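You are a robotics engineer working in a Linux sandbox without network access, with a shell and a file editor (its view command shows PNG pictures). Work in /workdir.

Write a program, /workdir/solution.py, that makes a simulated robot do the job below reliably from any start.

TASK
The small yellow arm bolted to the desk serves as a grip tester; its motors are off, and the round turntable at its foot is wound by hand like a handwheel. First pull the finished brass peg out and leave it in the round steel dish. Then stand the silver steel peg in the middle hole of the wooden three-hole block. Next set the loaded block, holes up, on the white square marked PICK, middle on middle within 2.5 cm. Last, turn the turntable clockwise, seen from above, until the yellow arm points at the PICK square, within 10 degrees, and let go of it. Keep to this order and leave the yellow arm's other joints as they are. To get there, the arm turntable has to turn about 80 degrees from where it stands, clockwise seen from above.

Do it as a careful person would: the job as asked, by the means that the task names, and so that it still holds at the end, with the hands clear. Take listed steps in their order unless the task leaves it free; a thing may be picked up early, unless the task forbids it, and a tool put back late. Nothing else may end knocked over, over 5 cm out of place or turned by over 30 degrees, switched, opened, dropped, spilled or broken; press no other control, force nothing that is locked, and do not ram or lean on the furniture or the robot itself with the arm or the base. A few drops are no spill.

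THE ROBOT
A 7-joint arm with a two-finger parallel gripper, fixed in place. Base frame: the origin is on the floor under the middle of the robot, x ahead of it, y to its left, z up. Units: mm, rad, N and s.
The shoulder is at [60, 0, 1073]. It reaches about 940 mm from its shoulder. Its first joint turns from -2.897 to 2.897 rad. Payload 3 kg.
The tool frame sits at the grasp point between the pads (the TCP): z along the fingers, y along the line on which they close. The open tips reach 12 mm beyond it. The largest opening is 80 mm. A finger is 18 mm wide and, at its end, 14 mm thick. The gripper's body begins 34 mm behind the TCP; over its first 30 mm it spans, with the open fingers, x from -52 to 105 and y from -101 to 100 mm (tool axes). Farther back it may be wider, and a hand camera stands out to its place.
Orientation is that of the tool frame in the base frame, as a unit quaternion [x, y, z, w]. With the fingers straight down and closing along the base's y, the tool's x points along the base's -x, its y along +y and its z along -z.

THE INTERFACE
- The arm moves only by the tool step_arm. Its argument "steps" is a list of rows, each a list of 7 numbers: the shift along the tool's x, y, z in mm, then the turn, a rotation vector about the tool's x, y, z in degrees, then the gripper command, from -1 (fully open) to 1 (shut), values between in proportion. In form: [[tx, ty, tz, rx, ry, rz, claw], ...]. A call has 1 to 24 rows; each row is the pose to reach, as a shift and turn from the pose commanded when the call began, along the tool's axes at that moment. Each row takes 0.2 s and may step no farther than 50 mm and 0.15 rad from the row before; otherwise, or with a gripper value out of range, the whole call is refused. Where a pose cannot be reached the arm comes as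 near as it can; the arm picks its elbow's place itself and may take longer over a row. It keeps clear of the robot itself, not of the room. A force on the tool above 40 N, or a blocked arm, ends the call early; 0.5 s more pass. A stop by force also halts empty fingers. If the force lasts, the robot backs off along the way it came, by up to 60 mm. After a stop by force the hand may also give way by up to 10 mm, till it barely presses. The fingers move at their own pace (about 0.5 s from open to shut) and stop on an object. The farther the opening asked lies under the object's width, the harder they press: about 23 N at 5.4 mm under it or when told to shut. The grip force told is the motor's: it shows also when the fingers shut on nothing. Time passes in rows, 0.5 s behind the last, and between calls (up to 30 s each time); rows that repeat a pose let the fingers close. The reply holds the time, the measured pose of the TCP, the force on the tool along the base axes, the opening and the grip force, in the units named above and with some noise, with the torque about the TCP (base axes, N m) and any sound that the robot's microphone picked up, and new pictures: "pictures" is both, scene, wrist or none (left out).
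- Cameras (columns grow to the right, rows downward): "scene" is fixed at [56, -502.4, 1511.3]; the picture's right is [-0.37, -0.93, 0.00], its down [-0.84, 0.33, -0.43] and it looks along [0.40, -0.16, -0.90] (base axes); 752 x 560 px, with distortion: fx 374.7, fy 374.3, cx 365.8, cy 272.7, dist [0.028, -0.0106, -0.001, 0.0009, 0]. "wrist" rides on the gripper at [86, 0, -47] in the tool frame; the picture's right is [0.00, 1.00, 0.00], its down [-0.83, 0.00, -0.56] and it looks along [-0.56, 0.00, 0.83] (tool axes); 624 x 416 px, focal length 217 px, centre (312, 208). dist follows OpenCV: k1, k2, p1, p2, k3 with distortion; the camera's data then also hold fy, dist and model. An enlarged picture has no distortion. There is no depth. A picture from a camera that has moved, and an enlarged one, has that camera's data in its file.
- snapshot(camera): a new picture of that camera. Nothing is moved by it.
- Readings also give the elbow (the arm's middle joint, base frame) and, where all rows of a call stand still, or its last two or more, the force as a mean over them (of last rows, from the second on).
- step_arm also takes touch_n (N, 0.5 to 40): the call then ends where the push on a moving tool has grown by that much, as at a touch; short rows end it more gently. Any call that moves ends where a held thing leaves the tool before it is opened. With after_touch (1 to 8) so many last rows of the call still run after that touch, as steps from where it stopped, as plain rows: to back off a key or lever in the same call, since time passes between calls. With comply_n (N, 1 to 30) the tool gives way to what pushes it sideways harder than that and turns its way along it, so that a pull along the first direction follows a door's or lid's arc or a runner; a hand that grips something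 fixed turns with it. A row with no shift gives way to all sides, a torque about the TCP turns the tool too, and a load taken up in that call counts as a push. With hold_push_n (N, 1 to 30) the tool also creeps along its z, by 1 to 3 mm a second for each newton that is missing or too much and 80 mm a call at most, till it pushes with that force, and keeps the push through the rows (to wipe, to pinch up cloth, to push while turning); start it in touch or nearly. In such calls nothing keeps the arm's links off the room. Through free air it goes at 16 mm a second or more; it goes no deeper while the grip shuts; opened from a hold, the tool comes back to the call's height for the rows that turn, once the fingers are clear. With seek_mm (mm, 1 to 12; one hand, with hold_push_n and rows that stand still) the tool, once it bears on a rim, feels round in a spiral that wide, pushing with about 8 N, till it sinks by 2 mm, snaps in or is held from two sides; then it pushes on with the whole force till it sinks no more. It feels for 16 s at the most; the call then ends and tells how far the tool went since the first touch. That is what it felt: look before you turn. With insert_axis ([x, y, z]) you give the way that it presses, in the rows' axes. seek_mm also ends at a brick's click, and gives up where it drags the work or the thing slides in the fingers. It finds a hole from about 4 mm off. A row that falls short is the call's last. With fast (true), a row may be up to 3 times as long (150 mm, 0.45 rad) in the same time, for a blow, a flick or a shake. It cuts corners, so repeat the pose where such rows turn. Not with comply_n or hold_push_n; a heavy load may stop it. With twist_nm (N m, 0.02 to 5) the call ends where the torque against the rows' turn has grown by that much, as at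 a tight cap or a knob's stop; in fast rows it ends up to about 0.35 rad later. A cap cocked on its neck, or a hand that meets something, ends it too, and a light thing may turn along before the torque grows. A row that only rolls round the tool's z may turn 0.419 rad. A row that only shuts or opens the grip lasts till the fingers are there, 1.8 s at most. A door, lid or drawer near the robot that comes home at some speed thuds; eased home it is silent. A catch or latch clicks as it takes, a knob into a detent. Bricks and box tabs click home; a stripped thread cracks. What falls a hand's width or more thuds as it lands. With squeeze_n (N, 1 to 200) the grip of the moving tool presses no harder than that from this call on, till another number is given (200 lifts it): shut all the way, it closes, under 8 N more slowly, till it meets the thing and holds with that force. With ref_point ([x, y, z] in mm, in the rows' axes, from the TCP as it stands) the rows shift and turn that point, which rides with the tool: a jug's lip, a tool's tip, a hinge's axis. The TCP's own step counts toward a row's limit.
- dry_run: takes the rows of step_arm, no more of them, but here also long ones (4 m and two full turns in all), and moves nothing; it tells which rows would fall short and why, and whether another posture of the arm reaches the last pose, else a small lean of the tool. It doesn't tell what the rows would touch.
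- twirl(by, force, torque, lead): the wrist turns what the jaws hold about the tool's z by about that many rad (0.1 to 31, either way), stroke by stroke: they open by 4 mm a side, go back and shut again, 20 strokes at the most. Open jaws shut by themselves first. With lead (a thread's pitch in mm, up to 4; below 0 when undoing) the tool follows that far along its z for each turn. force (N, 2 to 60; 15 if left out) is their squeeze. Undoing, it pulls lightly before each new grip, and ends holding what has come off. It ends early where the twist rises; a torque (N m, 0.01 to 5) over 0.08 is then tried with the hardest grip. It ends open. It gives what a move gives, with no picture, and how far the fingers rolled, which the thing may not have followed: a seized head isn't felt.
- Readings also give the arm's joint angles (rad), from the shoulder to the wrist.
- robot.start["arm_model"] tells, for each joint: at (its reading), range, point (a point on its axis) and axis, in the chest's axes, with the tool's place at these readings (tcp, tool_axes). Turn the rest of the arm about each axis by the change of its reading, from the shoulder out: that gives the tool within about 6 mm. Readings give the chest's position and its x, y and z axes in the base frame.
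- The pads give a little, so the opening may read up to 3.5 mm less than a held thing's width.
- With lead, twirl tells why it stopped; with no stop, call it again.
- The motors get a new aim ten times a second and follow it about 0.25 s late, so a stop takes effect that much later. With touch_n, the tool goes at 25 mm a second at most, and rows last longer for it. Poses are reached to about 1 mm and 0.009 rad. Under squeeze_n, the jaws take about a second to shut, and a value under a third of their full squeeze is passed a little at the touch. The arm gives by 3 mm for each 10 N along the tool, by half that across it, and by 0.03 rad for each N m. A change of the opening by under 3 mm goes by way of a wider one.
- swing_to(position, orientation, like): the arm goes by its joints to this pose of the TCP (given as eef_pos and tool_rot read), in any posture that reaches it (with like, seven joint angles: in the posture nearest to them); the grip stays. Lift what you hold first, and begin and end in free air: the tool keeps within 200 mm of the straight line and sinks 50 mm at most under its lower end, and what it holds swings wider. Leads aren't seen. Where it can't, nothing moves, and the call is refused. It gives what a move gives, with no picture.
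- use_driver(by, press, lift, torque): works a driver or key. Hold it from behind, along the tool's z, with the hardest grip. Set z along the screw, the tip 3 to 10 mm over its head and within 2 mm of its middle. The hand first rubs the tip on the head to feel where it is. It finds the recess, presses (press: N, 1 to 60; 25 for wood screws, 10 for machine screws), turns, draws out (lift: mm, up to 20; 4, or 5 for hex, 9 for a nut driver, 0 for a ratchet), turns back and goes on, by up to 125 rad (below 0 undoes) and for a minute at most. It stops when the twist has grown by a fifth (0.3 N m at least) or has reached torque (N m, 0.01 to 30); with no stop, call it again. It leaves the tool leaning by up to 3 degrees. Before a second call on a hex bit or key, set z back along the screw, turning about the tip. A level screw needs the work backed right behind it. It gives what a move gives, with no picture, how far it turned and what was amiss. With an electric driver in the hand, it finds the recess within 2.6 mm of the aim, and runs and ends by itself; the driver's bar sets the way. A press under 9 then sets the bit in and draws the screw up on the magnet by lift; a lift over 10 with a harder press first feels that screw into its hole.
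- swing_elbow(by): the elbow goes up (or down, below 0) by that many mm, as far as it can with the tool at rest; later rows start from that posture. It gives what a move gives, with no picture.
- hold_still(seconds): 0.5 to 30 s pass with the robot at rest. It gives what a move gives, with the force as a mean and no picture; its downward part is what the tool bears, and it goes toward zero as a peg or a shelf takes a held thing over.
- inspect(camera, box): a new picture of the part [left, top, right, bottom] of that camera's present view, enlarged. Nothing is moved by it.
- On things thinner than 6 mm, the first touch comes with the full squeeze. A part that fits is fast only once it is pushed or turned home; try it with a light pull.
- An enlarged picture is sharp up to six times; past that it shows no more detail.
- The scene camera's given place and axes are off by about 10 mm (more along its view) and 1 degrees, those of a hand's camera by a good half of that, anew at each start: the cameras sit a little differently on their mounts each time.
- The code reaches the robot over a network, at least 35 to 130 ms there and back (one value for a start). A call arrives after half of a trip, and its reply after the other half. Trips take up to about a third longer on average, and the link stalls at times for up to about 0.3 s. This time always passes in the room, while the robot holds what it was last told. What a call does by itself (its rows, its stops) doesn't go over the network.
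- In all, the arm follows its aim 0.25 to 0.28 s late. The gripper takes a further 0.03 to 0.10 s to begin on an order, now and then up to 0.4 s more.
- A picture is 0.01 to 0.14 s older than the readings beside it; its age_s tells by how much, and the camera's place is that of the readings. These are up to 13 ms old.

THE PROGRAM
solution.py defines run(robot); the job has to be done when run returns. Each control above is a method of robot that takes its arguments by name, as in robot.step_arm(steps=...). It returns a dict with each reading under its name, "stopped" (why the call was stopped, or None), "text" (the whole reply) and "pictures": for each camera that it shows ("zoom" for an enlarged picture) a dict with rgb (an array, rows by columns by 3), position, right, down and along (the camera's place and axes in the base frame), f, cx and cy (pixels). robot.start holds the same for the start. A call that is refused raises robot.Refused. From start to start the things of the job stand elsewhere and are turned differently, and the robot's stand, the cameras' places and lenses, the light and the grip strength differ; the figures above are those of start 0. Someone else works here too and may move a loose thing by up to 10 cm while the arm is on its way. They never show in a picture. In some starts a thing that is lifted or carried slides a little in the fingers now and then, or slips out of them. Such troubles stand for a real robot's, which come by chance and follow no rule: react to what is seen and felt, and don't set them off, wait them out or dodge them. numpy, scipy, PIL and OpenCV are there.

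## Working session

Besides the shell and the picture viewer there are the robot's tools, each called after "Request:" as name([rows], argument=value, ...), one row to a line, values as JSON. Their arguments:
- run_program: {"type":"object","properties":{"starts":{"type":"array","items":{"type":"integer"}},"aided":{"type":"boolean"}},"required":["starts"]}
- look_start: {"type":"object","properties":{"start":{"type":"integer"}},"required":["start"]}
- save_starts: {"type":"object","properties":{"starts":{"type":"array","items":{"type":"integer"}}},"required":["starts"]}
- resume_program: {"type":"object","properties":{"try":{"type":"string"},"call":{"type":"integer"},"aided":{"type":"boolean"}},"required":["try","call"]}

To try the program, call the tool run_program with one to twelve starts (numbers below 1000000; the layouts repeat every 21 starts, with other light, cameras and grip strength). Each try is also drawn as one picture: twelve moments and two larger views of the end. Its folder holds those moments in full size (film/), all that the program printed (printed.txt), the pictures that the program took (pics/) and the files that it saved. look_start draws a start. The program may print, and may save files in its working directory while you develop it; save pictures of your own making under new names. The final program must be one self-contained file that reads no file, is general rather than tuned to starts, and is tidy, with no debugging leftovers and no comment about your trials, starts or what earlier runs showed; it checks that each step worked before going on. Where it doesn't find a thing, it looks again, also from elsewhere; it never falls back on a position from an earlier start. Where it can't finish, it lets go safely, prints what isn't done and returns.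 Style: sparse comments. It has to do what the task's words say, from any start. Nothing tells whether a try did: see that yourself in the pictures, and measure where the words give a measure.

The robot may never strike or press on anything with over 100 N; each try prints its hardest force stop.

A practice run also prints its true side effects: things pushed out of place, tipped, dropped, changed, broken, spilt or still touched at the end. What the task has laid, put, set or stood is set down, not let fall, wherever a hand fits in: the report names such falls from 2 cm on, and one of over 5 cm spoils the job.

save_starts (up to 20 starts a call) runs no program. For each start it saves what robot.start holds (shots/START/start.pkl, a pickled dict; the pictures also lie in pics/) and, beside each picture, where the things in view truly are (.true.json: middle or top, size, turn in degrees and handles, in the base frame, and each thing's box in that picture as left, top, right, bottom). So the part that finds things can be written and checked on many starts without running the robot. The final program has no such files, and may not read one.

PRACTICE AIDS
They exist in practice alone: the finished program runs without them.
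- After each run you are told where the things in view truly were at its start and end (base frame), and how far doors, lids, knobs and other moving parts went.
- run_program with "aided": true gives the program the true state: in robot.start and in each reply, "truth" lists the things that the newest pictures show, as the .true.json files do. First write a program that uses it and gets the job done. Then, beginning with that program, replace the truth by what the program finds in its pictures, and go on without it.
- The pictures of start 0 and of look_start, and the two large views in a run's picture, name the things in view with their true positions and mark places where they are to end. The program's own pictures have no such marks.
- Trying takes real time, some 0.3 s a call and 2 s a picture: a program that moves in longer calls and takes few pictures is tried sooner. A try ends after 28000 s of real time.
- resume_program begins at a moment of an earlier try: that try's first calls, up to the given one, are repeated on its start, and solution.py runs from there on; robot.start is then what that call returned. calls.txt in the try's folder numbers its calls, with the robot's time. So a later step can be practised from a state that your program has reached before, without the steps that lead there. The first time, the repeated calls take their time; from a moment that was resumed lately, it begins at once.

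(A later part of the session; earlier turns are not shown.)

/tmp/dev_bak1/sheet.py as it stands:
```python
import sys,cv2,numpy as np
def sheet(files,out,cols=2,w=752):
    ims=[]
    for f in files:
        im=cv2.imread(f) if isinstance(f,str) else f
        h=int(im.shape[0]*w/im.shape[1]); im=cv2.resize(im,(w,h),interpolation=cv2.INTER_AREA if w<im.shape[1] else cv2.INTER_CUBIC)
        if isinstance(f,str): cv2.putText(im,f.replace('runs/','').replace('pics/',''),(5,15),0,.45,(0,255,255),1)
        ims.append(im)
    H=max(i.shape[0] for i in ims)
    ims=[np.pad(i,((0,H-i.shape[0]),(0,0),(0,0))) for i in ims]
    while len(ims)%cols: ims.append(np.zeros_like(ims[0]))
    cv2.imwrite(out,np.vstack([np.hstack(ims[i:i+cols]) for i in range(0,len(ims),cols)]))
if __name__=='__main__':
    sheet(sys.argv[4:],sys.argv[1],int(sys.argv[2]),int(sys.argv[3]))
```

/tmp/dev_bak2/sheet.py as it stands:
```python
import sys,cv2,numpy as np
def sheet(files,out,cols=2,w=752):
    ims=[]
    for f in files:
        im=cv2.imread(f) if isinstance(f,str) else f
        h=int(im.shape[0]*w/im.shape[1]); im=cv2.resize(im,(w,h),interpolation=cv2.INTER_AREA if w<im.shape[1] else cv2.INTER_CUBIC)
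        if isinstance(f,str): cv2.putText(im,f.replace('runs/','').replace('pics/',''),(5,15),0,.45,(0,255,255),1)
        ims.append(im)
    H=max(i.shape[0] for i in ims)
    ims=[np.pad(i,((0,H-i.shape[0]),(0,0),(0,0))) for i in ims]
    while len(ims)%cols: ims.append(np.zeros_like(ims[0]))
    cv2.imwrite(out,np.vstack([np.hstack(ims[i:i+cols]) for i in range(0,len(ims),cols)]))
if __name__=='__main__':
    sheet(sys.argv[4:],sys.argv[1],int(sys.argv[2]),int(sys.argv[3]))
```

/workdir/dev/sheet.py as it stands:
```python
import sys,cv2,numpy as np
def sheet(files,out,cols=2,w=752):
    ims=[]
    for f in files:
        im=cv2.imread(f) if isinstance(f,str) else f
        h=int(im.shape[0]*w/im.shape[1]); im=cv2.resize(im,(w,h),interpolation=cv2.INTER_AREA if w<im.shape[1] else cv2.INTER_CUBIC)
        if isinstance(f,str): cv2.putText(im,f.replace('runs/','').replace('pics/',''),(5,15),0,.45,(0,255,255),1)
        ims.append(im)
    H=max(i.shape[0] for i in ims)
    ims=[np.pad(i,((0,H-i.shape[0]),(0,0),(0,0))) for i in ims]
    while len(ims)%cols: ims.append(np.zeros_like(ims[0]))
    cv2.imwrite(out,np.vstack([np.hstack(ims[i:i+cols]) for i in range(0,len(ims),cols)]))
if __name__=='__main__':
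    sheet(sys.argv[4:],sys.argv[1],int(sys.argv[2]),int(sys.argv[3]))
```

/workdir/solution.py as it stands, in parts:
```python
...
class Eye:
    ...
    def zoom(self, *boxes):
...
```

Request:
run_program(starts=[105,106,107,108,109,110,111,112,113,114,115])

```text
start 105: the program ran to its end; ended at 226 s after 177 calls; force stops 0; side effects: none; picture: runs/021_start105/film.png
truly, at the start (base frame, mm): brass peg middle [173.0, -763.0, 796.0], turned -180.0 degrees; steel parts dish middle [312.0, -752.0, 777.0], turned 18.0 degrees; steel peg middle [260.0, -540.0, 790.0], turned -180.0 degrees; peg hole b top [123.0, -763.0, 766.0], turned -180.0 degrees; peg block middle [123.0, -763.0, 773.0], turned -180.0 degrees; pick sticker top [30.0, -670.0, 760.0], turned -180.0 degrees; arm turntable middle [30.0, -900.0, 852.0], turned to 80.0 degrees (shut 0.0, open 90.0); test cube middle [-214.0, -555.0, 772.0], turned -161.0 degrees; test cube middle [-286.0, -563.0, 772.0], turned -147.0 degrees; test cube middle [-142.0, -563.0, 772.0], turned -175.0 degrees; test cube middle [-70.0, -555.0, 772.0], turned 171.0 degrees; cross screwdriver middle [-430.0, -575.0, 775.0], turned -176.0 degrees
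truly, at the end (base frame, mm): brass peg middle [308.0, -754.0, 778.0], turned -30.0 degrees; steel parts dish middle [312.0, -752.0, 777.0], turned 18.0 degrees; steel peg middle [32.0, -670.0, 796.0], turned -179.0 degrees; peg hole b top [31.0, -670.0, 766.0], turned 180.0 degrees; peg block middle [31.0, -670.0, 773.0], turned 180.0 degrees; pick sticker top [30.0, -670.0, 760.0], turned -180.0 degrees; arm turntable middle [30.0, -900.0, 852.0], turned to 1.5 degrees (shut 0.0, open 90.0); forearm link middle [26.0, -738.0, 997.0], turned to 55.3 degrees (shut 0.0, open 120.0); arm wrist link middle [24.0, -684.0, 962.0], turned to 90.0 degrees (shut 0.0, open 90.0); right gripper jaw middle [-3.0, -685.0, 922.0], slid to 0.0 (shut 0.0, open 21.0); left gripper jaw middle [51.0, -684.0, 922.0], slid to 0.0 (shut 0.0, open 21.0); upper arm link middle [29.0, -849.0, 948.0], turned to 35.2 degrees (shut 0.0, open 85.0); test cube middle [-142.0, -563.0, 772.0], turned -175.0 degrees; test cube middle [-70.0, -555.0, 772.0], turned 171.0 degrees; test cube middle [-214.0, -555.0, 772.0], turned -161.0 degrees; test cube middle [-286.0, -563.0, 772.0], turned -147.0 degrees
truly, parts that move: arm turntable turns from 0 (shut) to 90 (open) degrees: 80 at the start, 1.5 to 80 on the way, 1.5 at the end; emergency stop knob slides from 0 (shut) to 7 (open) mm: 0 at the start, 0 to 0 on the way, 0 at the end; forearm link turns from 0 (shut) to 120 (open) degrees: 55 at the start, 55 to 55.3 on the way, 55.3 at the end; upper arm link turns from 0 (shut) to 85 (open) degrees: 35 at the start, 35 to 35.2 on the way, 35.2 at the end; left gripper jaw slides from 0 (shut) to 21 (open) mm: 0 at the start, 0 to 0 on the way, 0 at the end; arm wrist link turns from 0 (shut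) to 90 (open) degrees: 90 at the start, 90 to 90 on the way, 90 at the end; bench scale tare button slides from 0 (shut) to 2 (open) mm: -0 at the start, -0 to -0 on the way, -0 at the end; right gripper jaw slides from 0 (shut) to 21 (open) mm: 0 at the start, 0 to 0 on the way, 0 at the end
Done.

start 106: the program ran to its end; ended at 196 s after 168 calls; force stops 0; side effects: none; picture: runs/021_start106/film.png
truly, at the start (base frame, mm): brass peg middle [487.0, 298.0, 796.0], turned -90.0 degrees; steel parts dish middle [758.0, 325.0, 777.0], turned -90.0 degrees; steel peg middle [540.0, 310.0, 790.0], turned -90.0 degrees; peg hole b top [487.0, 248.0, 766.0], turned -90.0 degrees; peg block middle [487.0, 248.0, 773.0], turned -90.0 degrees; pick sticker top [670.0, 80.0, 760.0], turned -90.0 degrees; arm turntable middle [900.0, 80.0, 852.0], turned to 80.0 degrees (shut 0.0, open 90.0); test cube middle [555.0, -164.0, 772.0], turned -71.0 degrees; test cube middle [563.0, -92.0, 772.0], turned -85.0 degrees; test cube middle [555.0, -20.0, 772.0], turned -99.0 degrees; test cube middle [563.0, -236.0, 772.0], turned -57.0 degrees; cross screwdriver middle [575.0, -380.0, 775.0], turned -86.0 degrees; left gripper jaw middle [836.0, -128.0, 924.0], slid to 0.0 (shut 0.0, open 21.0); arm wrist link middle [862.0, -133.0, 963.0], turned to 90.0 degrees (shut 0.0, open 90.0); forearm link middle [872.0, -79.0, 998.0], turned to 55.0 degrees (shut 0.0, open 120.0)
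truly, at the end (base frame, mm): brass peg middle [756.0, 326.0, 778.0], turned -151.0 degrees; steel parts dish middle [758.0, 325.0, 777.0], turned -90.0 degrees; steel peg middle [669.0, 80.0, 796.0], turned -89.0 degrees; peg hole b top [670.0, 80.0, 766.0], turned -90.0 degrees; peg block middle [670.0, 80.0, 773.0], turned -90.0 degrees; pick sticker top [670.0, 80.0, 760.0], turned -90.0 degrees; arm turntable middle [900.0, 80.0, 852.0], turned to 1.7 degrees (shut 0.0, open 90.0); forearm link middle [738.0, 75.0, 997.0], turned to 55.3 degrees (shut 0.0, open 120.0); arm wrist link middle [684.0, 73.0, 962.0], turned to 90.0 degrees (shut 0.0, open 90.0); right gripper jaw middle [685.0, 47.0, 922.0], slid to 0.0 (shut 0.0, open 21.0); upper arm link middle [849.0, 78.0, 948.0], turned to 35.2 degrees (shut 0.0, open 85.0); left gripper jaw middle [684.0, 100.0, 922.0], slid to 0.0 (shut 0.0, open 21.0); test cube middle [563.0, -92.0, 772.0], turned -85.0 degrees; test cube middle [555.0, -20.0, 772.0], turned -99.0 degrees; test cube middle [555.0, -164.0, 772.0], turned -71.0 degrees; test cube middle [563.0, -236.0, 772.0], turned -57.0 degrees
truly, parts that move: arm turntable turns from 0 (shut) to 90 (open) degrees: 80 at the start, 1.7 to 80 on the way, 1.7 at the end; left gripper jaw slides from 0 (shut) to 21 (open) mm: 0 at the start, 0 to 0 on the way, 0 at the end; arm wrist link turns from 0 (shut) to 90 (open) degrees: 90 at the start, 90 to 90 on the way, 90 at the end; forearm link turns from 0 (shut) to 120 (open) degrees: 55 at the start, 55 to 55.3 on the way, 55.3 at the end; right gripper jaw slides from 0 (shut) to 21 (open) mm: 0 at the start, 0 to 0 on the way, 0 at the end; emergency stop knob slides from 0 (shut) to 7 (open) mm: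 0 at the start, 0 to 0 on the way, 0 at the end; upper arm link turns from 0 (shut) to 85 (open) degrees: 35 at the start, 35 to 35.2 on the way, 35.2 at the end; bench scale tare button slides from 0 (shut) to 2 (open) mm: -0 at the start, -0 to -0 on the way, -0 at the end
Done.

start 107: the program ran to its end; ended at 227 s after 172 calls; force stops 0; side effects: none; picture: runs/021_start107/film.png
truly, at the start (base frame, mm): brass peg middle [524.0, 193.0, 796.0], turned -90.0 degrees; steel parts dish middle [728.0, 256.0, 777.0], turned 161.0 degrees; steel peg middle [540.0, 310.0, 790.0], turned -90.0 degrees; peg hole b top [524.0, 143.0, 766.0], turned -90.0 degrees; peg block middle [524.0, 143.0, 773.0], turned -90.0 degrees; pick sticker top [670.0, 80.0, 760.0], turned -90.0 degrees; arm turntable middle [900.0, 80.0, 852.0], turned to 80.0 degrees (shut 0.0, open 90.0); emergency stop knob middle [640.0, 330.0, 836.0], slid to 0.0 (shut 0.0, open 7.0)
truly, at the end (base frame, mm): brass peg middle [727.0, 262.0, 778.0], turned 30.0 degrees; steel parts dish middle [728.0, 256.0, 777.0], turned 161.0 degrees; steel peg middle [671.0, 80.0, 796.0], turned -90.0 degrees; peg hole b top [670.0, 80.0, 766.0], turned -90.0 degrees; peg block middle [670.0, 80.0, 773.0], turned -90.0 degrees; pick sticker top [670.0, 80.0, 760.0], turned -90.0 degrees; arm turntable middle [900.0, 80.0, 852.0], turned to 2.0 degrees (shut 0.0, open 90.0); forearm link middle [738.0, 74.0, 997.0], turned to 55.3 degrees (shut 0.0, open 120.0); arm wrist link middle [684.0, 72.0, 962.0], turned to 90.0 degrees (shut 0.0, open 90.0); right gripper jaw middle [685.0, 46.0, 922.0], slid to 0.0 (shut 0.0, open 21.0); upper arm link middle [849.0, 78.0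, 948.0], turned to 35.2 degrees (shut 0.0, open 85.0); left gripper jaw middle [683.0, 99.0, 922.0], slid to 0.0 (shut 0.0, open 21.0); test cube middle [563.0, -92.0, 772.0], turned -85.0 degrees; test cube middle [555.0, -20.0, 772.0], turned -99.0 degrees; test cube middle [555.0, -164.0, 772.0], turned -71.0 degrees; test cube middle [563.0, -236.0, 772.0], turned -57.0 degrees
truly, parts that move: arm turntable turns from 0 (shut) to 90 (open) degrees: 80 at the start, 2 to 80 on the way, 2 at the end; emergency stop knob slides from 0 (shut) to 7 (open) mm: 0 at the start, 0 to 0 on the way, 0 at the end; forearm link turns from 0 (shut) to 120 (open) degrees: 55 at the start, 55 to 55.3 on the way, 55.3 at the end; upper arm link turns from 0 (shut) to 85 (open) degrees: 35 at the start, 35 to 35.2 on the way, 35.2 at the end; left gripper jaw slides from 0 (shut) to 21 (open) mm: 0 at the start, 0 to 0 on the way, 0 at the end; arm wrist link turns from 0 (shut) to 90 (open) degrees: 90 at the start, 90 to 90 on the way, 90 at the end; bench scale tare button slides from 0 (shut) to 2 (open) mm: -0 at the start, -0 to -0 on the way, -0 at the end; right gripper jaw slides from 0 (shut) to 21 (open) mm: 0 at the start, 0 to 0 on the way, 0 at the end
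Done.

start 108: the program ran to its end; ended at 212 s after 172 calls; force stops 0; side effects: none; picture: runs/021_start108/film.png
truly, at the start (base frame, mm): brass peg middle [521.0, 149.0, 796.0], turned -90.0 degrees; steel parts dish middle [741.0, 302.0, 777.0], turned 10.0 degrees; steel peg middle [540.0, 310.0, 790.0], turned -90.0 degrees; peg hole b top [521.0, 99.0, 766.0], turned -90.0 degrees; peg block middle [521.0, 99.0, 773.0], turned -90.0 degrees; pick sticker top [670.0, 80.0, 760.0], turned -90.0 degrees; arm turntable middle [900.0, 80.0, 852.0], turned to 80.0 degrees (shut 0.0, open 90.0); test cube middle [555.0, -164.0, 772.0], turned -71.0 degrees; test cube middle [563.0, -236.0, 772.0], turned -57.0 degrees; test cube middle [563.0, -92.0, 772.0], turned -85.0 degrees; cross screwdriver middle [575.0, -380.0, 775.0], turned -86.0 degrees; test cube middle [555.0, -20.0, 772.0], turned -99.0 degrees
truly, at the end (base frame, mm): brass peg middle [740.0, 304.0, 778.0], turned 30.0 degrees; steel parts dish middle [741.0, 302.0, 777.0], turned 10.0 degrees; steel peg middle [669.0, 81.0, 796.0], turned -91.0 degrees; peg hole b top [669.0, 81.0, 766.0], turned -90.0 degrees; peg block middle [669.0, 81.0, 773.0], turned -90.0 degrees; pick sticker top [670.0, 80.0, 760.0], turned -90.0 degrees; arm turntable middle [900.0, 80.0, 852.0], turned to 2.4 degrees (shut 0.0, open 90.0); forearm link middle [738.0, 73.0, 997.0], turned to 55.3 degrees (shut 0.0, open 120.0); arm wrist link middle [684.0, 71.0, 962.0], turned to 90.0 degrees (shut 0.0, open 90.0); right gripper jaw middle [686.0, 44.0, 922.0], slid to 0.0 (shut 0.0, open 21.0); upper arm link middle [849.0, 78.0, 948.0], turned to 35.2 degrees (shut 0.0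, open 85.0); left gripper jaw middle [683.0, 98.0, 922.0], slid to 0.0 (shut 0.0, open 21.0); test cube middle [563.0, -92.0, 772.0], turned -85.0 degrees; test cube middle [555.0, -20.0, 772.0], turned -99.0 degrees; test cube middle [555.0, -164.0, 772.0], turned -71.0 degrees; test cube middle [563.0, -236.0, 772.0], turned -57.0 degrees
truly, parts that move: arm turntable turns from 0 (shut) to 90 (open) degrees: 80 at the start, 2.4 to 80 on the way, 2.4 at the end; forearm link turns from 0 (shut) to 120 (open) degrees: 55 at the start, 55 to 55.3 on the way, 55.3 at the end; upper arm link turns from 0 (shut) to 85 (open) degrees: 35 at the start, 35 to 35.2 on the way, 35.2 at the end; left gripper jaw slides from 0 (shut) to 21 (open) mm: 0 at the start, 0 to 0 on the way, 0 at the end; emergency stop knob slides from 0 (shut) to 7 (open) mm: 0 at the start, 0 to 0 on the way, 0 at the end; arm wrist link turns from 0 (shut) to 90 (open) degrees: 90 at the start, 90 to 90 on the way, 90 at the end; bench scale tare button slides from 0 (shut) to 2 (open) mm: -0 at the start, -0 to -0 on the way, -0 at the end; right gripper jaw slides from 0 (shut) to 21 (open) mm: 0 at the start, 0 to 0 on the way, 0 at the end
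Done.

start 109: the program ran to its end; ended at 597 s after 429 calls; force stops 0; side effects: none; picture: runs/021_start109/film.png
truly, at the start (base frame, mm): brass peg middle [781.0, 220.0, 796.0], turned -90.0 degrees; steel parts dish middle [753.0, 340.0, 777.0], turned 179.0 degrees; steel peg middle [540.0, 360.0, 790.0], turned -90.0 degrees; peg hole b top [781.0, 170.0, 766.0], turned -90.0 degrees; peg block middle [781.0, 170.0, 773.0], turned -90.0 degrees; pick sticker top [670.0, 130.0, 760.0], turned -90.0 degrees; arm turntable middle [900.0, 130.0, 852.0], turned to 80.0 degrees (shut 0.0, open 90.0); test cube middle [563.0, -186.0, 772.0], turned -57.0 degrees; test cube middle [555.0, -114.0, 772.0], turned -71.0 degrees; test cube middle [563.0, -42.0, 772.0], turned -85.0 degrees; cross screwdriver middle [575.0, -330.0, 775.0], turned -86.0 degrees; test cube middle [555.0, 30.0, 772.0], turned -99.0 degrees
truly, at the end (base frame, mm): brass peg middle [751.0, 345.0, 778.0], turned -150.0 degrees; steel parts dish middle [753.0, 340.0, 777.0], turned 179.0 degrees; steel peg middle [670.0, 130.0, 796.0], turned -83.0 degrees; peg hole b top [670.0, 130.0, 766.0], turned -84.0 degrees; peg block middle [670.0, 130.0, 773.0], turned -84.0 degrees; pick sticker top [670.0, 130.0, 760.0], turned -90.0 degrees; arm turntable middle [900.0, 130.0, 852.0], turned to 1.9 degrees (shut 0.0, open 90.0); forearm link middle [738.0, 125.0, 997.0], turned to 55.3 degrees (shut 0.0, open 120.0); arm wrist link middle [684.0, 123.0, 962.0], turned to 90.0 degrees (shut 0.0, open 90.0); right gripper jaw middle [685.0, 96.0, 922.0], slid to 0.0 (shut 0.0, open 21.0); upper arm link middle [849.0, 128.0, 948.0], turned to 35.2 degrees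 (shut 0.0, open 85.0); left gripper jaw middle [683.0, 150.0, 922.0], slid to 0.0 (shut 0.0, open 21.0); test cube middle [555.0, 30.0, 772.0], turned -99.0 degrees; test cube middle [563.0, -42.0, 772.0], turned -85.0 degrees; test cube middle [555.0, -114.0, 772.0], turned -71.0 degrees; test cube middle [563.0, -186.0, 772.0], turned -57.0 degrees
truly, parts that move: arm turntable turns from 0 (shut) to 90 (open) degrees: 80 at the start, 1.9 to 80 on the way, 1.9 at the end; left gripper jaw slides from 0 (shut) to 21 (open) mm: 0 at the start, 0 to 0 on the way, 0 at the end; forearm link turns from 0 (shut) to 120 (open) degrees: 55 at the start, 55 to 55.3 on the way, 55.3 at the end; upper arm link turns from 0 (shut) to 85 (open) degrees: 35 at the start, 35 to 35.2 on the way, 35.2 at the end; arm wrist link turns from 0 (shut) to 90 (open) degrees: 90 at the start, 90 to 90 on the way, 90 at the end; emergency stop knob slides from 0 (shut) to 7 (open) mm: 0 at the start, 0 to 0 on the way, 0 at the end; bench scale tare button slides from 0 (shut) to 2 (open) mm: -0 at the start, -0 to -0 on the way, -0 at the end; right gripper jaw slides from 0 (shut) to 21 (open) mm: 0 at the start, 0 to 0 on the way, 0 at the end
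Looking again: a move was stopped: stopped in row 8: the held thing left the tool; the commanded pose is now the measured one.
Looking again: the steel peg has left the fingers.
Looking again: the steel peg met something on the way down.
Looking again: a move was stopped: stopped in row 6: the held thing left the tool; the commanded pose is now the measured one.
Done.

start 110: the program ran to its end; ended at 221 s after 178 calls; force stops 0; side effects: none; picture: runs/021_start110/film.png
truly, at the start (base frame, mm): brass peg middle [677.0, 55.0, 796.0], turned -90.0 degrees; steel parts dish middle [786.0, 279.0, 777.0], turned -91.0 degrees; steel peg middle [590.0, 360.0, 790.0], turned -90.0 degrees; peg hole b top [677.0, 5.0, 766.0], turned -90.0 degrees; peg block middle [677.0, 5.0, 773.0], turned -90.0 degrees; pick sticker top [720.0, 130.0, 760.0], turned -90.0 degrees; arm turntable middle [950.0, 130.0, 852.0], turned to 80.0 degrees (shut 0.0, open 90.0); test cube middle [605.0, 30.0, 772.0], turned -99.0 degrees; test cube middle [613.0, -42.0, 772.0], turned -85.0 degrees; test cube middle [605.0, -114.0, 772.0], turned -71.0 degrees; test cube middle [613.0, -186.0, 772.0], turned -57.0 degrees
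truly, at the end (base frame, mm): brass peg middle [784.0, 285.0, 778.0], turned -72.0 degrees; steel parts dish middle [786.0, 279.0, 777.0], turned -91.0 degrees; steel peg middle [720.0, 132.0, 796.0], turned -91.0 degrees; peg hole b top [719.0, 131.0, 766.0], turned -91.0 degrees; peg block middle [719.0, 131.0, 773.0], turned -91.0 degrees; pick sticker top [720.0, 130.0, 760.0], turned -90.0 degrees; arm turntable middle [950.0, 130.0, 852.0], turned to 2.0 degrees (shut 0.0, open 90.0); forearm link middle [788.0, 124.0, 997.0], turned to 55.3 degrees (shut 0.0, open 120.0); arm wrist link middle [734.0, 122.0, 962.0], turned to 90.0 degrees (shut 0.0, open 90.0); right gripper jaw middle [735.0, 96.0, 922.0], slid to 0.0 (shut 0.0, open 21.0); upper arm link middle [899.0, 128.0, 948.0], turned to 35.2 degrees (shut 0.0, open 85.0); left gripper jaw middle [733.0, 149.0, 922.0], slid to 0.0 (shut 0.0, open 21.0); test cube middle [605.0, 30.0, 772.0], turned -99.0 degrees; test cube middle [613.0, -42.0, 772.0], turned -85.0 degrees; test cube middle [605.0, -114.0, 772.0], turned -71.0 degrees; test cube middle [613.0, -186.0, 772.0], turned -57.0 degrees
truly, parts that move: arm turntable turns from 0 (shut) to 90 (open) degrees: 80 at the start, 2 to 80 on the way, 2 at the end; forearm link turns from 0 (shut) to 120 (open) degrees: 55 at the start, 55 to 55.3 on the way, 55.3 at the end; left gripper jaw slides from 0 (shut) to 21 (open) mm: 0 at the start, 0 to 0 on the way, 0 at the end; arm wrist link turns from 0 (shut) to 90 (open) degrees: 90 at the start, 90 to 90 on the way, 90 at the end; upper arm link turns from 0 (shut) to 85 (open) degrees: 35 at the start, 35 to 35.2 on the way, 35.2 at the end; emergency stop knob slides from 0 (shut) to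 7 (open) mm: 0 at the start, 0 to 0 on the way, 0 at the end; bench scale tare button slides from 0 (shut) to 2 (open) mm: -0 at the start, -0 to -0 on the way, -0 at the end; right gripper jaw slides from 0 (shut) to 21 (open) mm: 0 at the start, 0 to 0 on the way, 0 at the end
Done.

start 111: the program ran to its end; ended at 209 s after 173 calls; force stops 0; side effects: none; picture: runs/021_start111/film.png
truly, at the start (base frame, mm): brass peg middle [449.0, 382.0, 796.0], turned -90.0 degrees; steel parts dish middle [758.0, 375.0, 777.0], turned -90.0 degrees; steel peg middle [540.0, 360.0, 790.0], turned -90.0 degrees; peg hole b top [449.0, 332.0, 766.0], turned -90.0 degrees; peg block middle [449.0, 332.0, 773.0], turned -90.0 degrees; pick sticker top [670.0, 130.0, 760.0], turned -90.0 degrees; arm turntable middle [900.0, 130.0, 852.0], turned to 80.0 degrees (shut 0.0, open 90.0); test cube middle [555.0, -114.0, 772.0], turned -71.0 degrees; test cube middle [563.0, -42.0, 772.0], turned -85.0 degrees; test cube middle [563.0, -186.0, 772.0], turned -57.0 degrees; test cube middle [555.0, 30.0, 772.0], turned -99.0 degrees; cross screwdriver middle [575.0, -330.0, 775.0], turned -86.0 degrees; left gripper jaw middle [836.0, -78.0, 924.0], slid to 0.0 (shut 0.0, open 21.0)
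truly, at the end (base frame, mm): brass peg middle [757.0, 383.0, 778.0], turned -165.0 degrees; steel parts dish middle [758.0, 375.0, 777.0], turned -90.0 degrees; steel peg middle [672.0, 131.0, 796.0], turned -89.0 degrees; peg hole b top [671.0, 131.0, 766.0], turned -89.0 degrees; peg block middle [671.0, 131.0, 773.0], turned -89.0 degrees; pick sticker top [670.0, 130.0, 760.0], turned -90.0 degrees; arm turntable middle [900.0, 130.0, 852.0], turned to 1.4 degrees (shut 0.0, open 90.0); forearm link middle [738.0, 126.0, 997.0], turned to 55.3 degrees (shut 0.0, open 120.0); arm wrist link middle [684.0, 125.0, 962.0], turned to 90.0 degrees (shut 0.0, open 90.0); right gripper jaw middle [685.0, 98.0, 922.0], slid to 0.0 (shut 0.0, open 21.0); upper arm link middle [849.0, 129.0, 948.0], turned to 35.2 degrees (shut 0.0, open 85.0); left gripper jaw middle [684.0, 152.0, 922.0], slid to 0.0 (shut 0.0, open 21.0); test cube middle [555.0, 30.0, 772.0], turned -99.0 degrees; test cube middle [563.0, -42.0, 772.0], turned -85.0 degrees; test cube middle [555.0, -114.0, 772.0], turned -71.0 degrees; test cube middle [563.0, -186.0, 772.0], turned -57.0 degrees
truly, parts that move: arm turntable turns from 0 (shut) to 90 (open) degrees: 80 at the start, 1.4 to 80 on the way, 1.4 at the end; left gripper jaw slides from 0 (shut) to 21 (open) mm: 0 at the start, 0 to 0 on the way, 0 at the end; arm wrist link turns from 0 (shut) to 90 (open) degrees: 90 at the start, 90 to 90 on the way, 90 at the end; forearm link turns from 0 (shut) to 120 (open) degrees: 55 at the start, 55 to 55.3 on the way, 55.3 at the end; right gripper jaw slides from 0 (shut) to 21 (open) mm: 0 at the start, 0 to 0 on the way, 0 at the end; upper arm link turns from 0 (shut) to 85 (open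) degrees: 35 at the start, 35 to 35.2 on the way, 35.2 at the end; emergency stop knob slides from 0 (shut) to 7 (open) mm: 0 at the start, 0 to 0 on the way, 0 at the end; bench scale tare button slides from 0 (shut) to 2 (open) mm: -0 at the start, -0 to -0 on the way, -0 at the end
Done.

start 112: the program ran to its end; ended at 212 s after 172 calls; force stops 0; side effects: none; picture: runs/021_start112/film.png
truly, at the start (base frame, mm): brass peg middle [434.0, 368.0, 796.0], turned -90.0 degrees; steel parts dish middle [810.0, 308.0, 777.0], turned -87.0 degrees; steel peg middle [590.0, 360.0, 790.0], turned -90.0 degrees; peg hole b top [434.0, 318.0, 766.0], turned -90.0 degrees; peg block middle [434.0, 318.0, 773.0], turned -90.0 degrees; pick sticker top [720.0, 130.0, 760.0], turned -90.0 degrees; arm turntable middle [950.0, 130.0, 852.0], turned to 80.0 degrees (shut 0.0, open 90.0); emergency stop knob middle [690.0, 380.0, 836.0], slid to 0.0 (shut 0.0, open 7.0); test cube middle [605.0, 30.0, 772.0], turned -99.0 degrees; test cube middle [613.0, -42.0, 772.0], turned -85.0 degrees; test cube middle [605.0, -114.0, 772.0], turned -71.0 degrees
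truly, at the end (base frame, mm): brass peg middle [812.0, 311.0, 778.0], turned -180.0 degrees; steel parts dish middle [810.0, 308.0, 777.0], turned -87.0 degrees; steel peg middle [720.0, 130.0, 796.0], turned -90.0 degrees; peg hole b top [720.0, 130.0, 766.0], turned -90.0 degrees; peg block middle [720.0, 130.0, 773.0], turned -90.0 degrees; pick sticker top [720.0, 130.0, 760.0], turned -90.0 degrees; arm turntable middle [950.0, 130.0, 852.0], turned to 2.6 degrees (shut 0.0, open 90.0); forearm link middle [788.0, 122.0, 997.0], turned to 55.3 degrees (shut 0.0, open 120.0); arm wrist link middle [734.0, 120.0, 962.0], turned to 90.0 degrees (shut 0.0, open 90.0); right gripper jaw middle [736.0, 93.0, 922.0], slid to 0.0 (shut 0.0, open 21.0); upper arm link middle [899.0, 127.0, 948.0], turned to 35.2 degrees (shut 0.0, open 85.0); left gripper jaw middle [733.0, 147.0, 922.0], slid to 0.0 (shut 0.0, open 21.0); test cube middle [605.0, 30.0, 772.0], turned -99.0 degrees; test cube middle [613.0, -42.0, 772.0], turned -85.0 degrees; test cube middle [605.0, -114.0, 772.0], turned -71.0 degrees; test cube middle [613.0, -186.0, 772.0], turned -57.0 degrees
truly, parts that move: arm turntable turns from 0 (shut) to 90 (open) degrees: 80 at the start, 2.6 to 80 on the way, 2.6 at the end; emergency stop knob slides from 0 (shut) to 7 (open) mm: 0 at the start, 0 to 0 on the way, 0 at the end; forearm link turns from 0 (shut) to 120 (open) degrees: 55 at the start, 55 to 55.3 on the way, 55.3 at the end; upper arm link turns from 0 (shut) to 85 (open) degrees: 35 at the start, 35 to 35.2 on the way, 35.2 at the end; left gripper jaw slides from 0 (shut) to 21 (open) mm: 0 at the start, 0 to 0 on the way, 0 at the end; arm wrist link turns from 0 (shut) to 90 (open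) degrees: 90 at the start, 90 to 90 on the way, 90 at the end; right gripper jaw slides from 0 (shut) to 21 (open) mm: 0 at the start, 0 to 0 on the way, 0 at the end; bench scale tare button slides from 0 (shut) to 2 (open) mm: -0 at the start, -0 to -0 on the way, -0 at the end
Done.

start 113: the program ran to its end; ended at 222 s after 170 calls; force stops 0; side effects: none; picture: runs/021_start113/film.png
truly, at the start (base frame, mm): brass peg middle [744.0, 271.0, 796.0], turned -90.0 degrees; steel parts dish middle [748.0, 374.0, 777.0], turned 179.0 degrees; steel peg middle [540.0, 310.0, 790.0], turned -90.0 degrees; peg hole b top [744.0, 221.0, 766.0], turned -90.0 degrees; peg block middle [744.0, 221.0, 773.0], turned -90.0 degrees; pick sticker top [670.0, 80.0, 760.0], turned -90.0 degrees; arm turntable middle [900.0, 80.0, 852.0], turned to 80.0 degrees (shut 0.0, open 90.0); test cube middle [555.0, -20.0, 772.0], turned -99.0 degrees; test cube middle [563.0, -92.0, 772.0], turned -85.0 degrees; test cube middle [555.0, -164.0, 772.0], turned -71.0 degrees; emergency stop knob middle [640.0, 330.0, 836.0], slid to 0.0 (shut 0.0, open 7.0); test cube middle [563.0, -236.0, 772.0], turned -57.0 degrees
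truly, at the end (base frame, mm): brass peg middle [752.0, 367.0, 778.0], turned -64.0 degrees; steel parts dish middle [748.0, 374.0, 777.0], turned 179.0 degrees; steel peg middle [672.0, 80.0, 796.0], turned -90.0 degrees; peg hole b top [671.0, 80.0, 766.0], turned -90.0 degrees; peg block middle [671.0, 80.0, 773.0], turned -90.0 degrees; pick sticker top [670.0, 80.0, 760.0], turned -90.0 degrees; arm turntable middle [900.0, 80.0, 852.0], turned to 2.3 degrees (shut 0.0, open 90.0); forearm link middle [738.0, 73.0, 997.0], turned to 55.3 degrees (shut 0.0, open 120.0); arm wrist link middle [684.0, 71.0, 962.0], turned to 90.0 degrees (shut 0.0, open 90.0); right gripper jaw middle [685.0, 45.0, 922.0], slid to 0.0 (shut 0.0, open 21.0); upper arm link middle [849.0, 78.0, 948.0], turned to 35.2 degrees (shut 0.0, open 85.0); left gripper jaw middle [683.0, 98.0, 922.0], slid to 0.0 (shut 0.0, open 21.0); test cube middle [563.0, -92.0, 772.0], turned -85.0 degrees; test cube middle [555.0, -20.0, 772.0], turned -99.0 degrees; test cube middle [555.0, -164.0, 772.0], turned -71.0 degrees; test cube middle [563.0, -236.0, 772.0], turned -57.0 degrees
truly, parts that move: arm turntable turns from 0 (shut) to 90 (open) degrees: 80 at the start, 2.3 to 80 on the way, 2.3 at the end; emergency stop knob slides from 0 (shut) to 7 (open) mm: 0 at the start, 0 to 0 on the way, 0 at the end; forearm link turns from 0 (shut) to 120 (open) degrees: 55 at the start, 55 to 55.3 on the way, 55.3 at the end; upper arm link turns from 0 (shut) to 85 (open) degrees: 35 at the start, 35 to 35.2 on the way, 35.2 at the end; left gripper jaw slides from 0 (shut) to 21 (open) mm: 0 at the start, 0 to 0 on the way, 0 at the end; arm wrist link turns from 0 (shut) to 90 (open) degrees: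 90 at the start, 90 to 90 on the way, 90 at the end; bench scale tare button slides from 0 (shut) to 2 (open) mm: -0 at the start, -0 to -0 on the way, -0 at the end; right gripper jaw slides from 0 (shut) to 21 (open) mm: 0 at the start, 0 to 0 on the way, 0 at the end
Done.

start 114: the program ran to its end; ended at 205 s after 172 calls; force stops 0; side effects: none; picture: runs/021_start114/film.png
truly, at the start (base frame, mm): brass peg middle [615.0, 128.0, 796.0], turned -90.0 degrees; steel parts dish middle [787.0, 282.0, 777.0], turned 58.0 degrees; steel peg middle [590.0, 260.0, 790.0], turned -90.0 degrees; peg hole b top [615.0, 78.0, 766.0], turned -90.0 degrees; peg block middle [615.0, 78.0, 773.0], turned -90.0 degrees; pick sticker top [720.0, 30.0, 760.0], turned -90.0 degrees; arm turntable middle [950.0, 30.0, 852.0], turned to 80.0 degrees (shut 0.0, open 90.0); test cube middle [605.0, -214.0, 772.0], turned -71.0 degrees; test cube middle [613.0, -142.0, 772.0], turned -85.0 degrees; test cube middle [605.0, -70.0, 772.0], turned -99.0 degrees; test cube middle [613.0, -286.0, 772.0], turned -57.0 degrees
truly, at the end (base frame, mm): brass peg middle [788.0, 279.0, 778.0], turned 14.0 degrees; steel parts dish middle [787.0, 282.0, 777.0], turned 58.0 degrees; steel peg middle [720.0, 31.0, 796.0], turned -90.0 degrees; peg hole b top [720.0, 30.0, 766.0], turned -90.0 degrees; peg block middle [720.0, 30.0, 773.0], turned -90.0 degrees; pick sticker top [720.0, 30.0, 760.0], turned -90.0 degrees; arm turntable middle [950.0, 30.0, 852.0], turned to 2.5 degrees (shut 0.0, open 90.0); forearm link middle [788.0, 23.0, 997.0], turned to 55.3 degrees (shut 0.0, open 120.0); arm wrist link middle [734.0, 21.0, 962.0], turned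 to 90.0 degrees (shut 0.0, open 90.0); right gripper jaw middle [736.0, -6.0, 922.0], slid to 0.0 (shut 0.0, open 21.0); upper arm link middle [899.0, 28.0, 948.0], turned to 35.2 degrees (shut 0.0, open 85.0); left gripper jaw middle [733.0, 47.0, 922.0], slid to 0.0 (shut 0.0, open 21.0); test cube middle [613.0, -142.0, 772.0], turned -85.0 degrees; test cube middle [605.0, -70.0, 772.0], turned -99.0 degrees; test cube middle [605.0, -214.0, 772.0], turned -71.0 degrees; test cube middle [613.0, -286.0, 772.0], turned -57.0 degrees
truly, parts that move: arm turntable turns from 0 (shut) to 90 (open) degrees: 80 at the start, 2.5 to 80 on the way, 2.5 at the end; emergency stop knob slides from 0 (shut) to 7 (open) mm: 0 at the start, 0 to 0 on the way, 0 at the end; forearm link turns from 0 (shut) to 120 (open) degrees: 55 at the start, 55 to 55.3 on the way, 55.3 at the end; upper arm link turns from 0 (shut) to 85 (open) degrees: 35 at the start, 35 to 35.2 on the way, 35.2 at the end; left gripper jaw slides from 0 (shut) to 21 (open) mm: 0 at the start, 0 to 0 on the way, 0 at the end; arm wrist link turns from 0 (shut) to 90 (open) degrees: 90 at the start, 90 to 90 on the way, 90 at the end; bench scale tare button slides from 0 (shut) to 2 (open) mm: -0 at the start, -0 to -0 on the way, -0 at the end; right gripper jaw slides from 0 (shut) to 21 (open) mm: 0 at the start, 0 to 0 on the way, 0 at the end
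Done.

start 115: the program ran to its end; ended at 199 s after 173 calls; force stops 0; side effects: none; picture: runs/021_start115/film.png
truly, at the start (base frame, mm): brass peg middle [475.0, 383.0, 796.0], turned -90.0 degrees; steel parts dish middle [758.0, 325.0, 777.0], turned -90.0 degrees; steel peg middle [540.0, 310.0, 790.0], turned -90.0 degrees; peg hole b top [475.0, 333.0, 766.0], turned -90.0 degrees; peg block middle [475.0, 333.0, 773.0], turned -90.0 degrees; pick sticker top [670.0, 80.0, 760.0], turned -90.0 degrees; arm turntable middle [900.0, 80.0, 852.0], turned to 80.0 degrees (shut 0.0, open 90.0); emergency stop knob middle [640.0, 330.0, 836.0], slid to 0.0 (shut 0.0, open 7.0); test cube middle [555.0, -20.0, 772.0], turned -99.0 degrees; test cube middle [563.0, -92.0, 772.0], turned -85.0 degrees
truly, at the end (base frame, mm): brass peg middle [755.0, 331.0, 778.0], turned -150.0 degrees; steel parts dish middle [758.0, 325.0, 777.0], turned -90.0 degrees; steel peg middle [670.0, 81.0, 796.0], turned -89.0 degrees; peg hole b top [670.0, 81.0, 766.0], turned -90.0 degrees; peg block middle [670.0, 81.0, 773.0], turned -90.0 degrees; pick sticker top [670.0, 80.0, 760.0], turned -90.0 degrees; arm turntable middle [900.0, 80.0, 852.0], turned to 1.8 degrees (shut 0.0, open 90.0); forearm link middle [738.0, 75.0, 997.0], turned to 55.3 degrees (shut 0.0, open 120.0); arm wrist link middle [684.0, 73.0, 962.0], turned to 90.0 degrees (shut 0.0, open 90.0); right gripper jaw middle [685.0, 46.0, 922.0], slid to 0.0 (shut 0.0, open 21.0); upper arm link middle [849.0, 78.0, 948.0], turned to 35.2 degrees (shut 0.0, open 85.0); left gripper jaw middle [683.0, 100.0, 922.0], slid to 0.0 (shut 0.0, open 21.0); test cube middle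 [563.0, -92.0, 772.0], turned -85.0 degrees; test cube middle [555.0, -20.0, 772.0], turned -99.0 degrees; test cube middle [555.0, -164.0, 772.0], turned -71.0 degrees; test cube middle [563.0, -236.0, 772.0], turned -57.0 degrees
truly, parts that move: arm turntable turns from 0 (shut) to 90 (open) degrees: 80 at the start, 1.8 to 80 on the way, 1.8 at the end; emergency stop knob slides from 0 (shut) to 7 (open) mm: 0 at the start, 0 to 0 on the way, 0 at the end; forearm link turns from 0 (shut) to 120 (open) degrees: 55 at the start, 55 to 55.3 on the way, 55.3 at the end; upper arm link turns from 0 (shut) to 85 (open) degrees: 35 at the start, 35 to 35.2 on the way, 35.2 at the end; left gripper jaw slides from 0 (shut) to 21 (open) mm: 0 at the start, 0 to 0 on the way, 0 at the end; arm wrist link turns from 0 (shut) to 90 (open) degrees: 90 at the start, 90 to 90 on the way, 90 at the end; bench scale tare button slides from 0 (shut) to 2 (open) mm: -0 at the start, -0 to -0 on the way, -0 at the end; right gripper jaw slides from 0 (shut) to 21 (open) mm: 0 at the start, 0 to 0 on the way, 0 at the end
Done.
```

View /workdir/runs/021_start109/film.png

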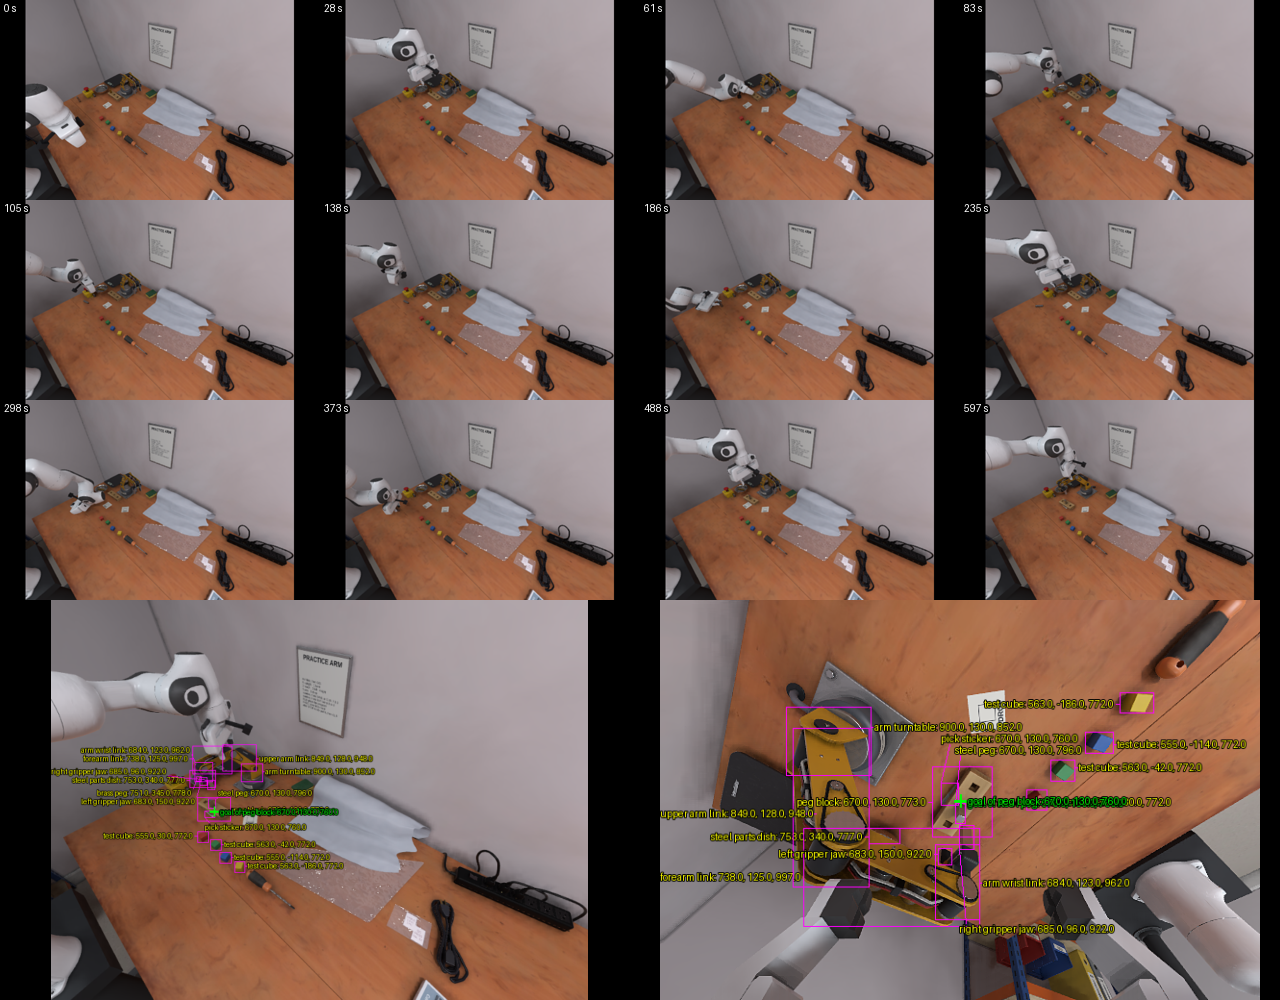

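```bash
cd /workdir; cp solution.py /tmp/final_v1.py; cat runs/021_start109/printed.txt; ls runs/021_start109/pics | grep -c png; python3 - <<'EOF'
import sys,glob; sys.path.insert(0,'dev')
from sheet import sheet
fs=sorted(glob.glob('runs/021_start109/pics/*zoom.png'))[10:]
print(len(fs)); sheet(fs[:56],'/tmp/a.png',8,230)
EOF
```

```text
Looking again: a move was stopped: stopped in row 8: the held thing left the tool; the commanded pose is now the measured one.
Looking again: the steel peg has left the fingers.
Looking again: the steel peg met something on the way down.
Looking again: a move was stopped: stopped in row 6: the held thing left the tool; the commanded pose is now the measured one.
Done.
112
39
```

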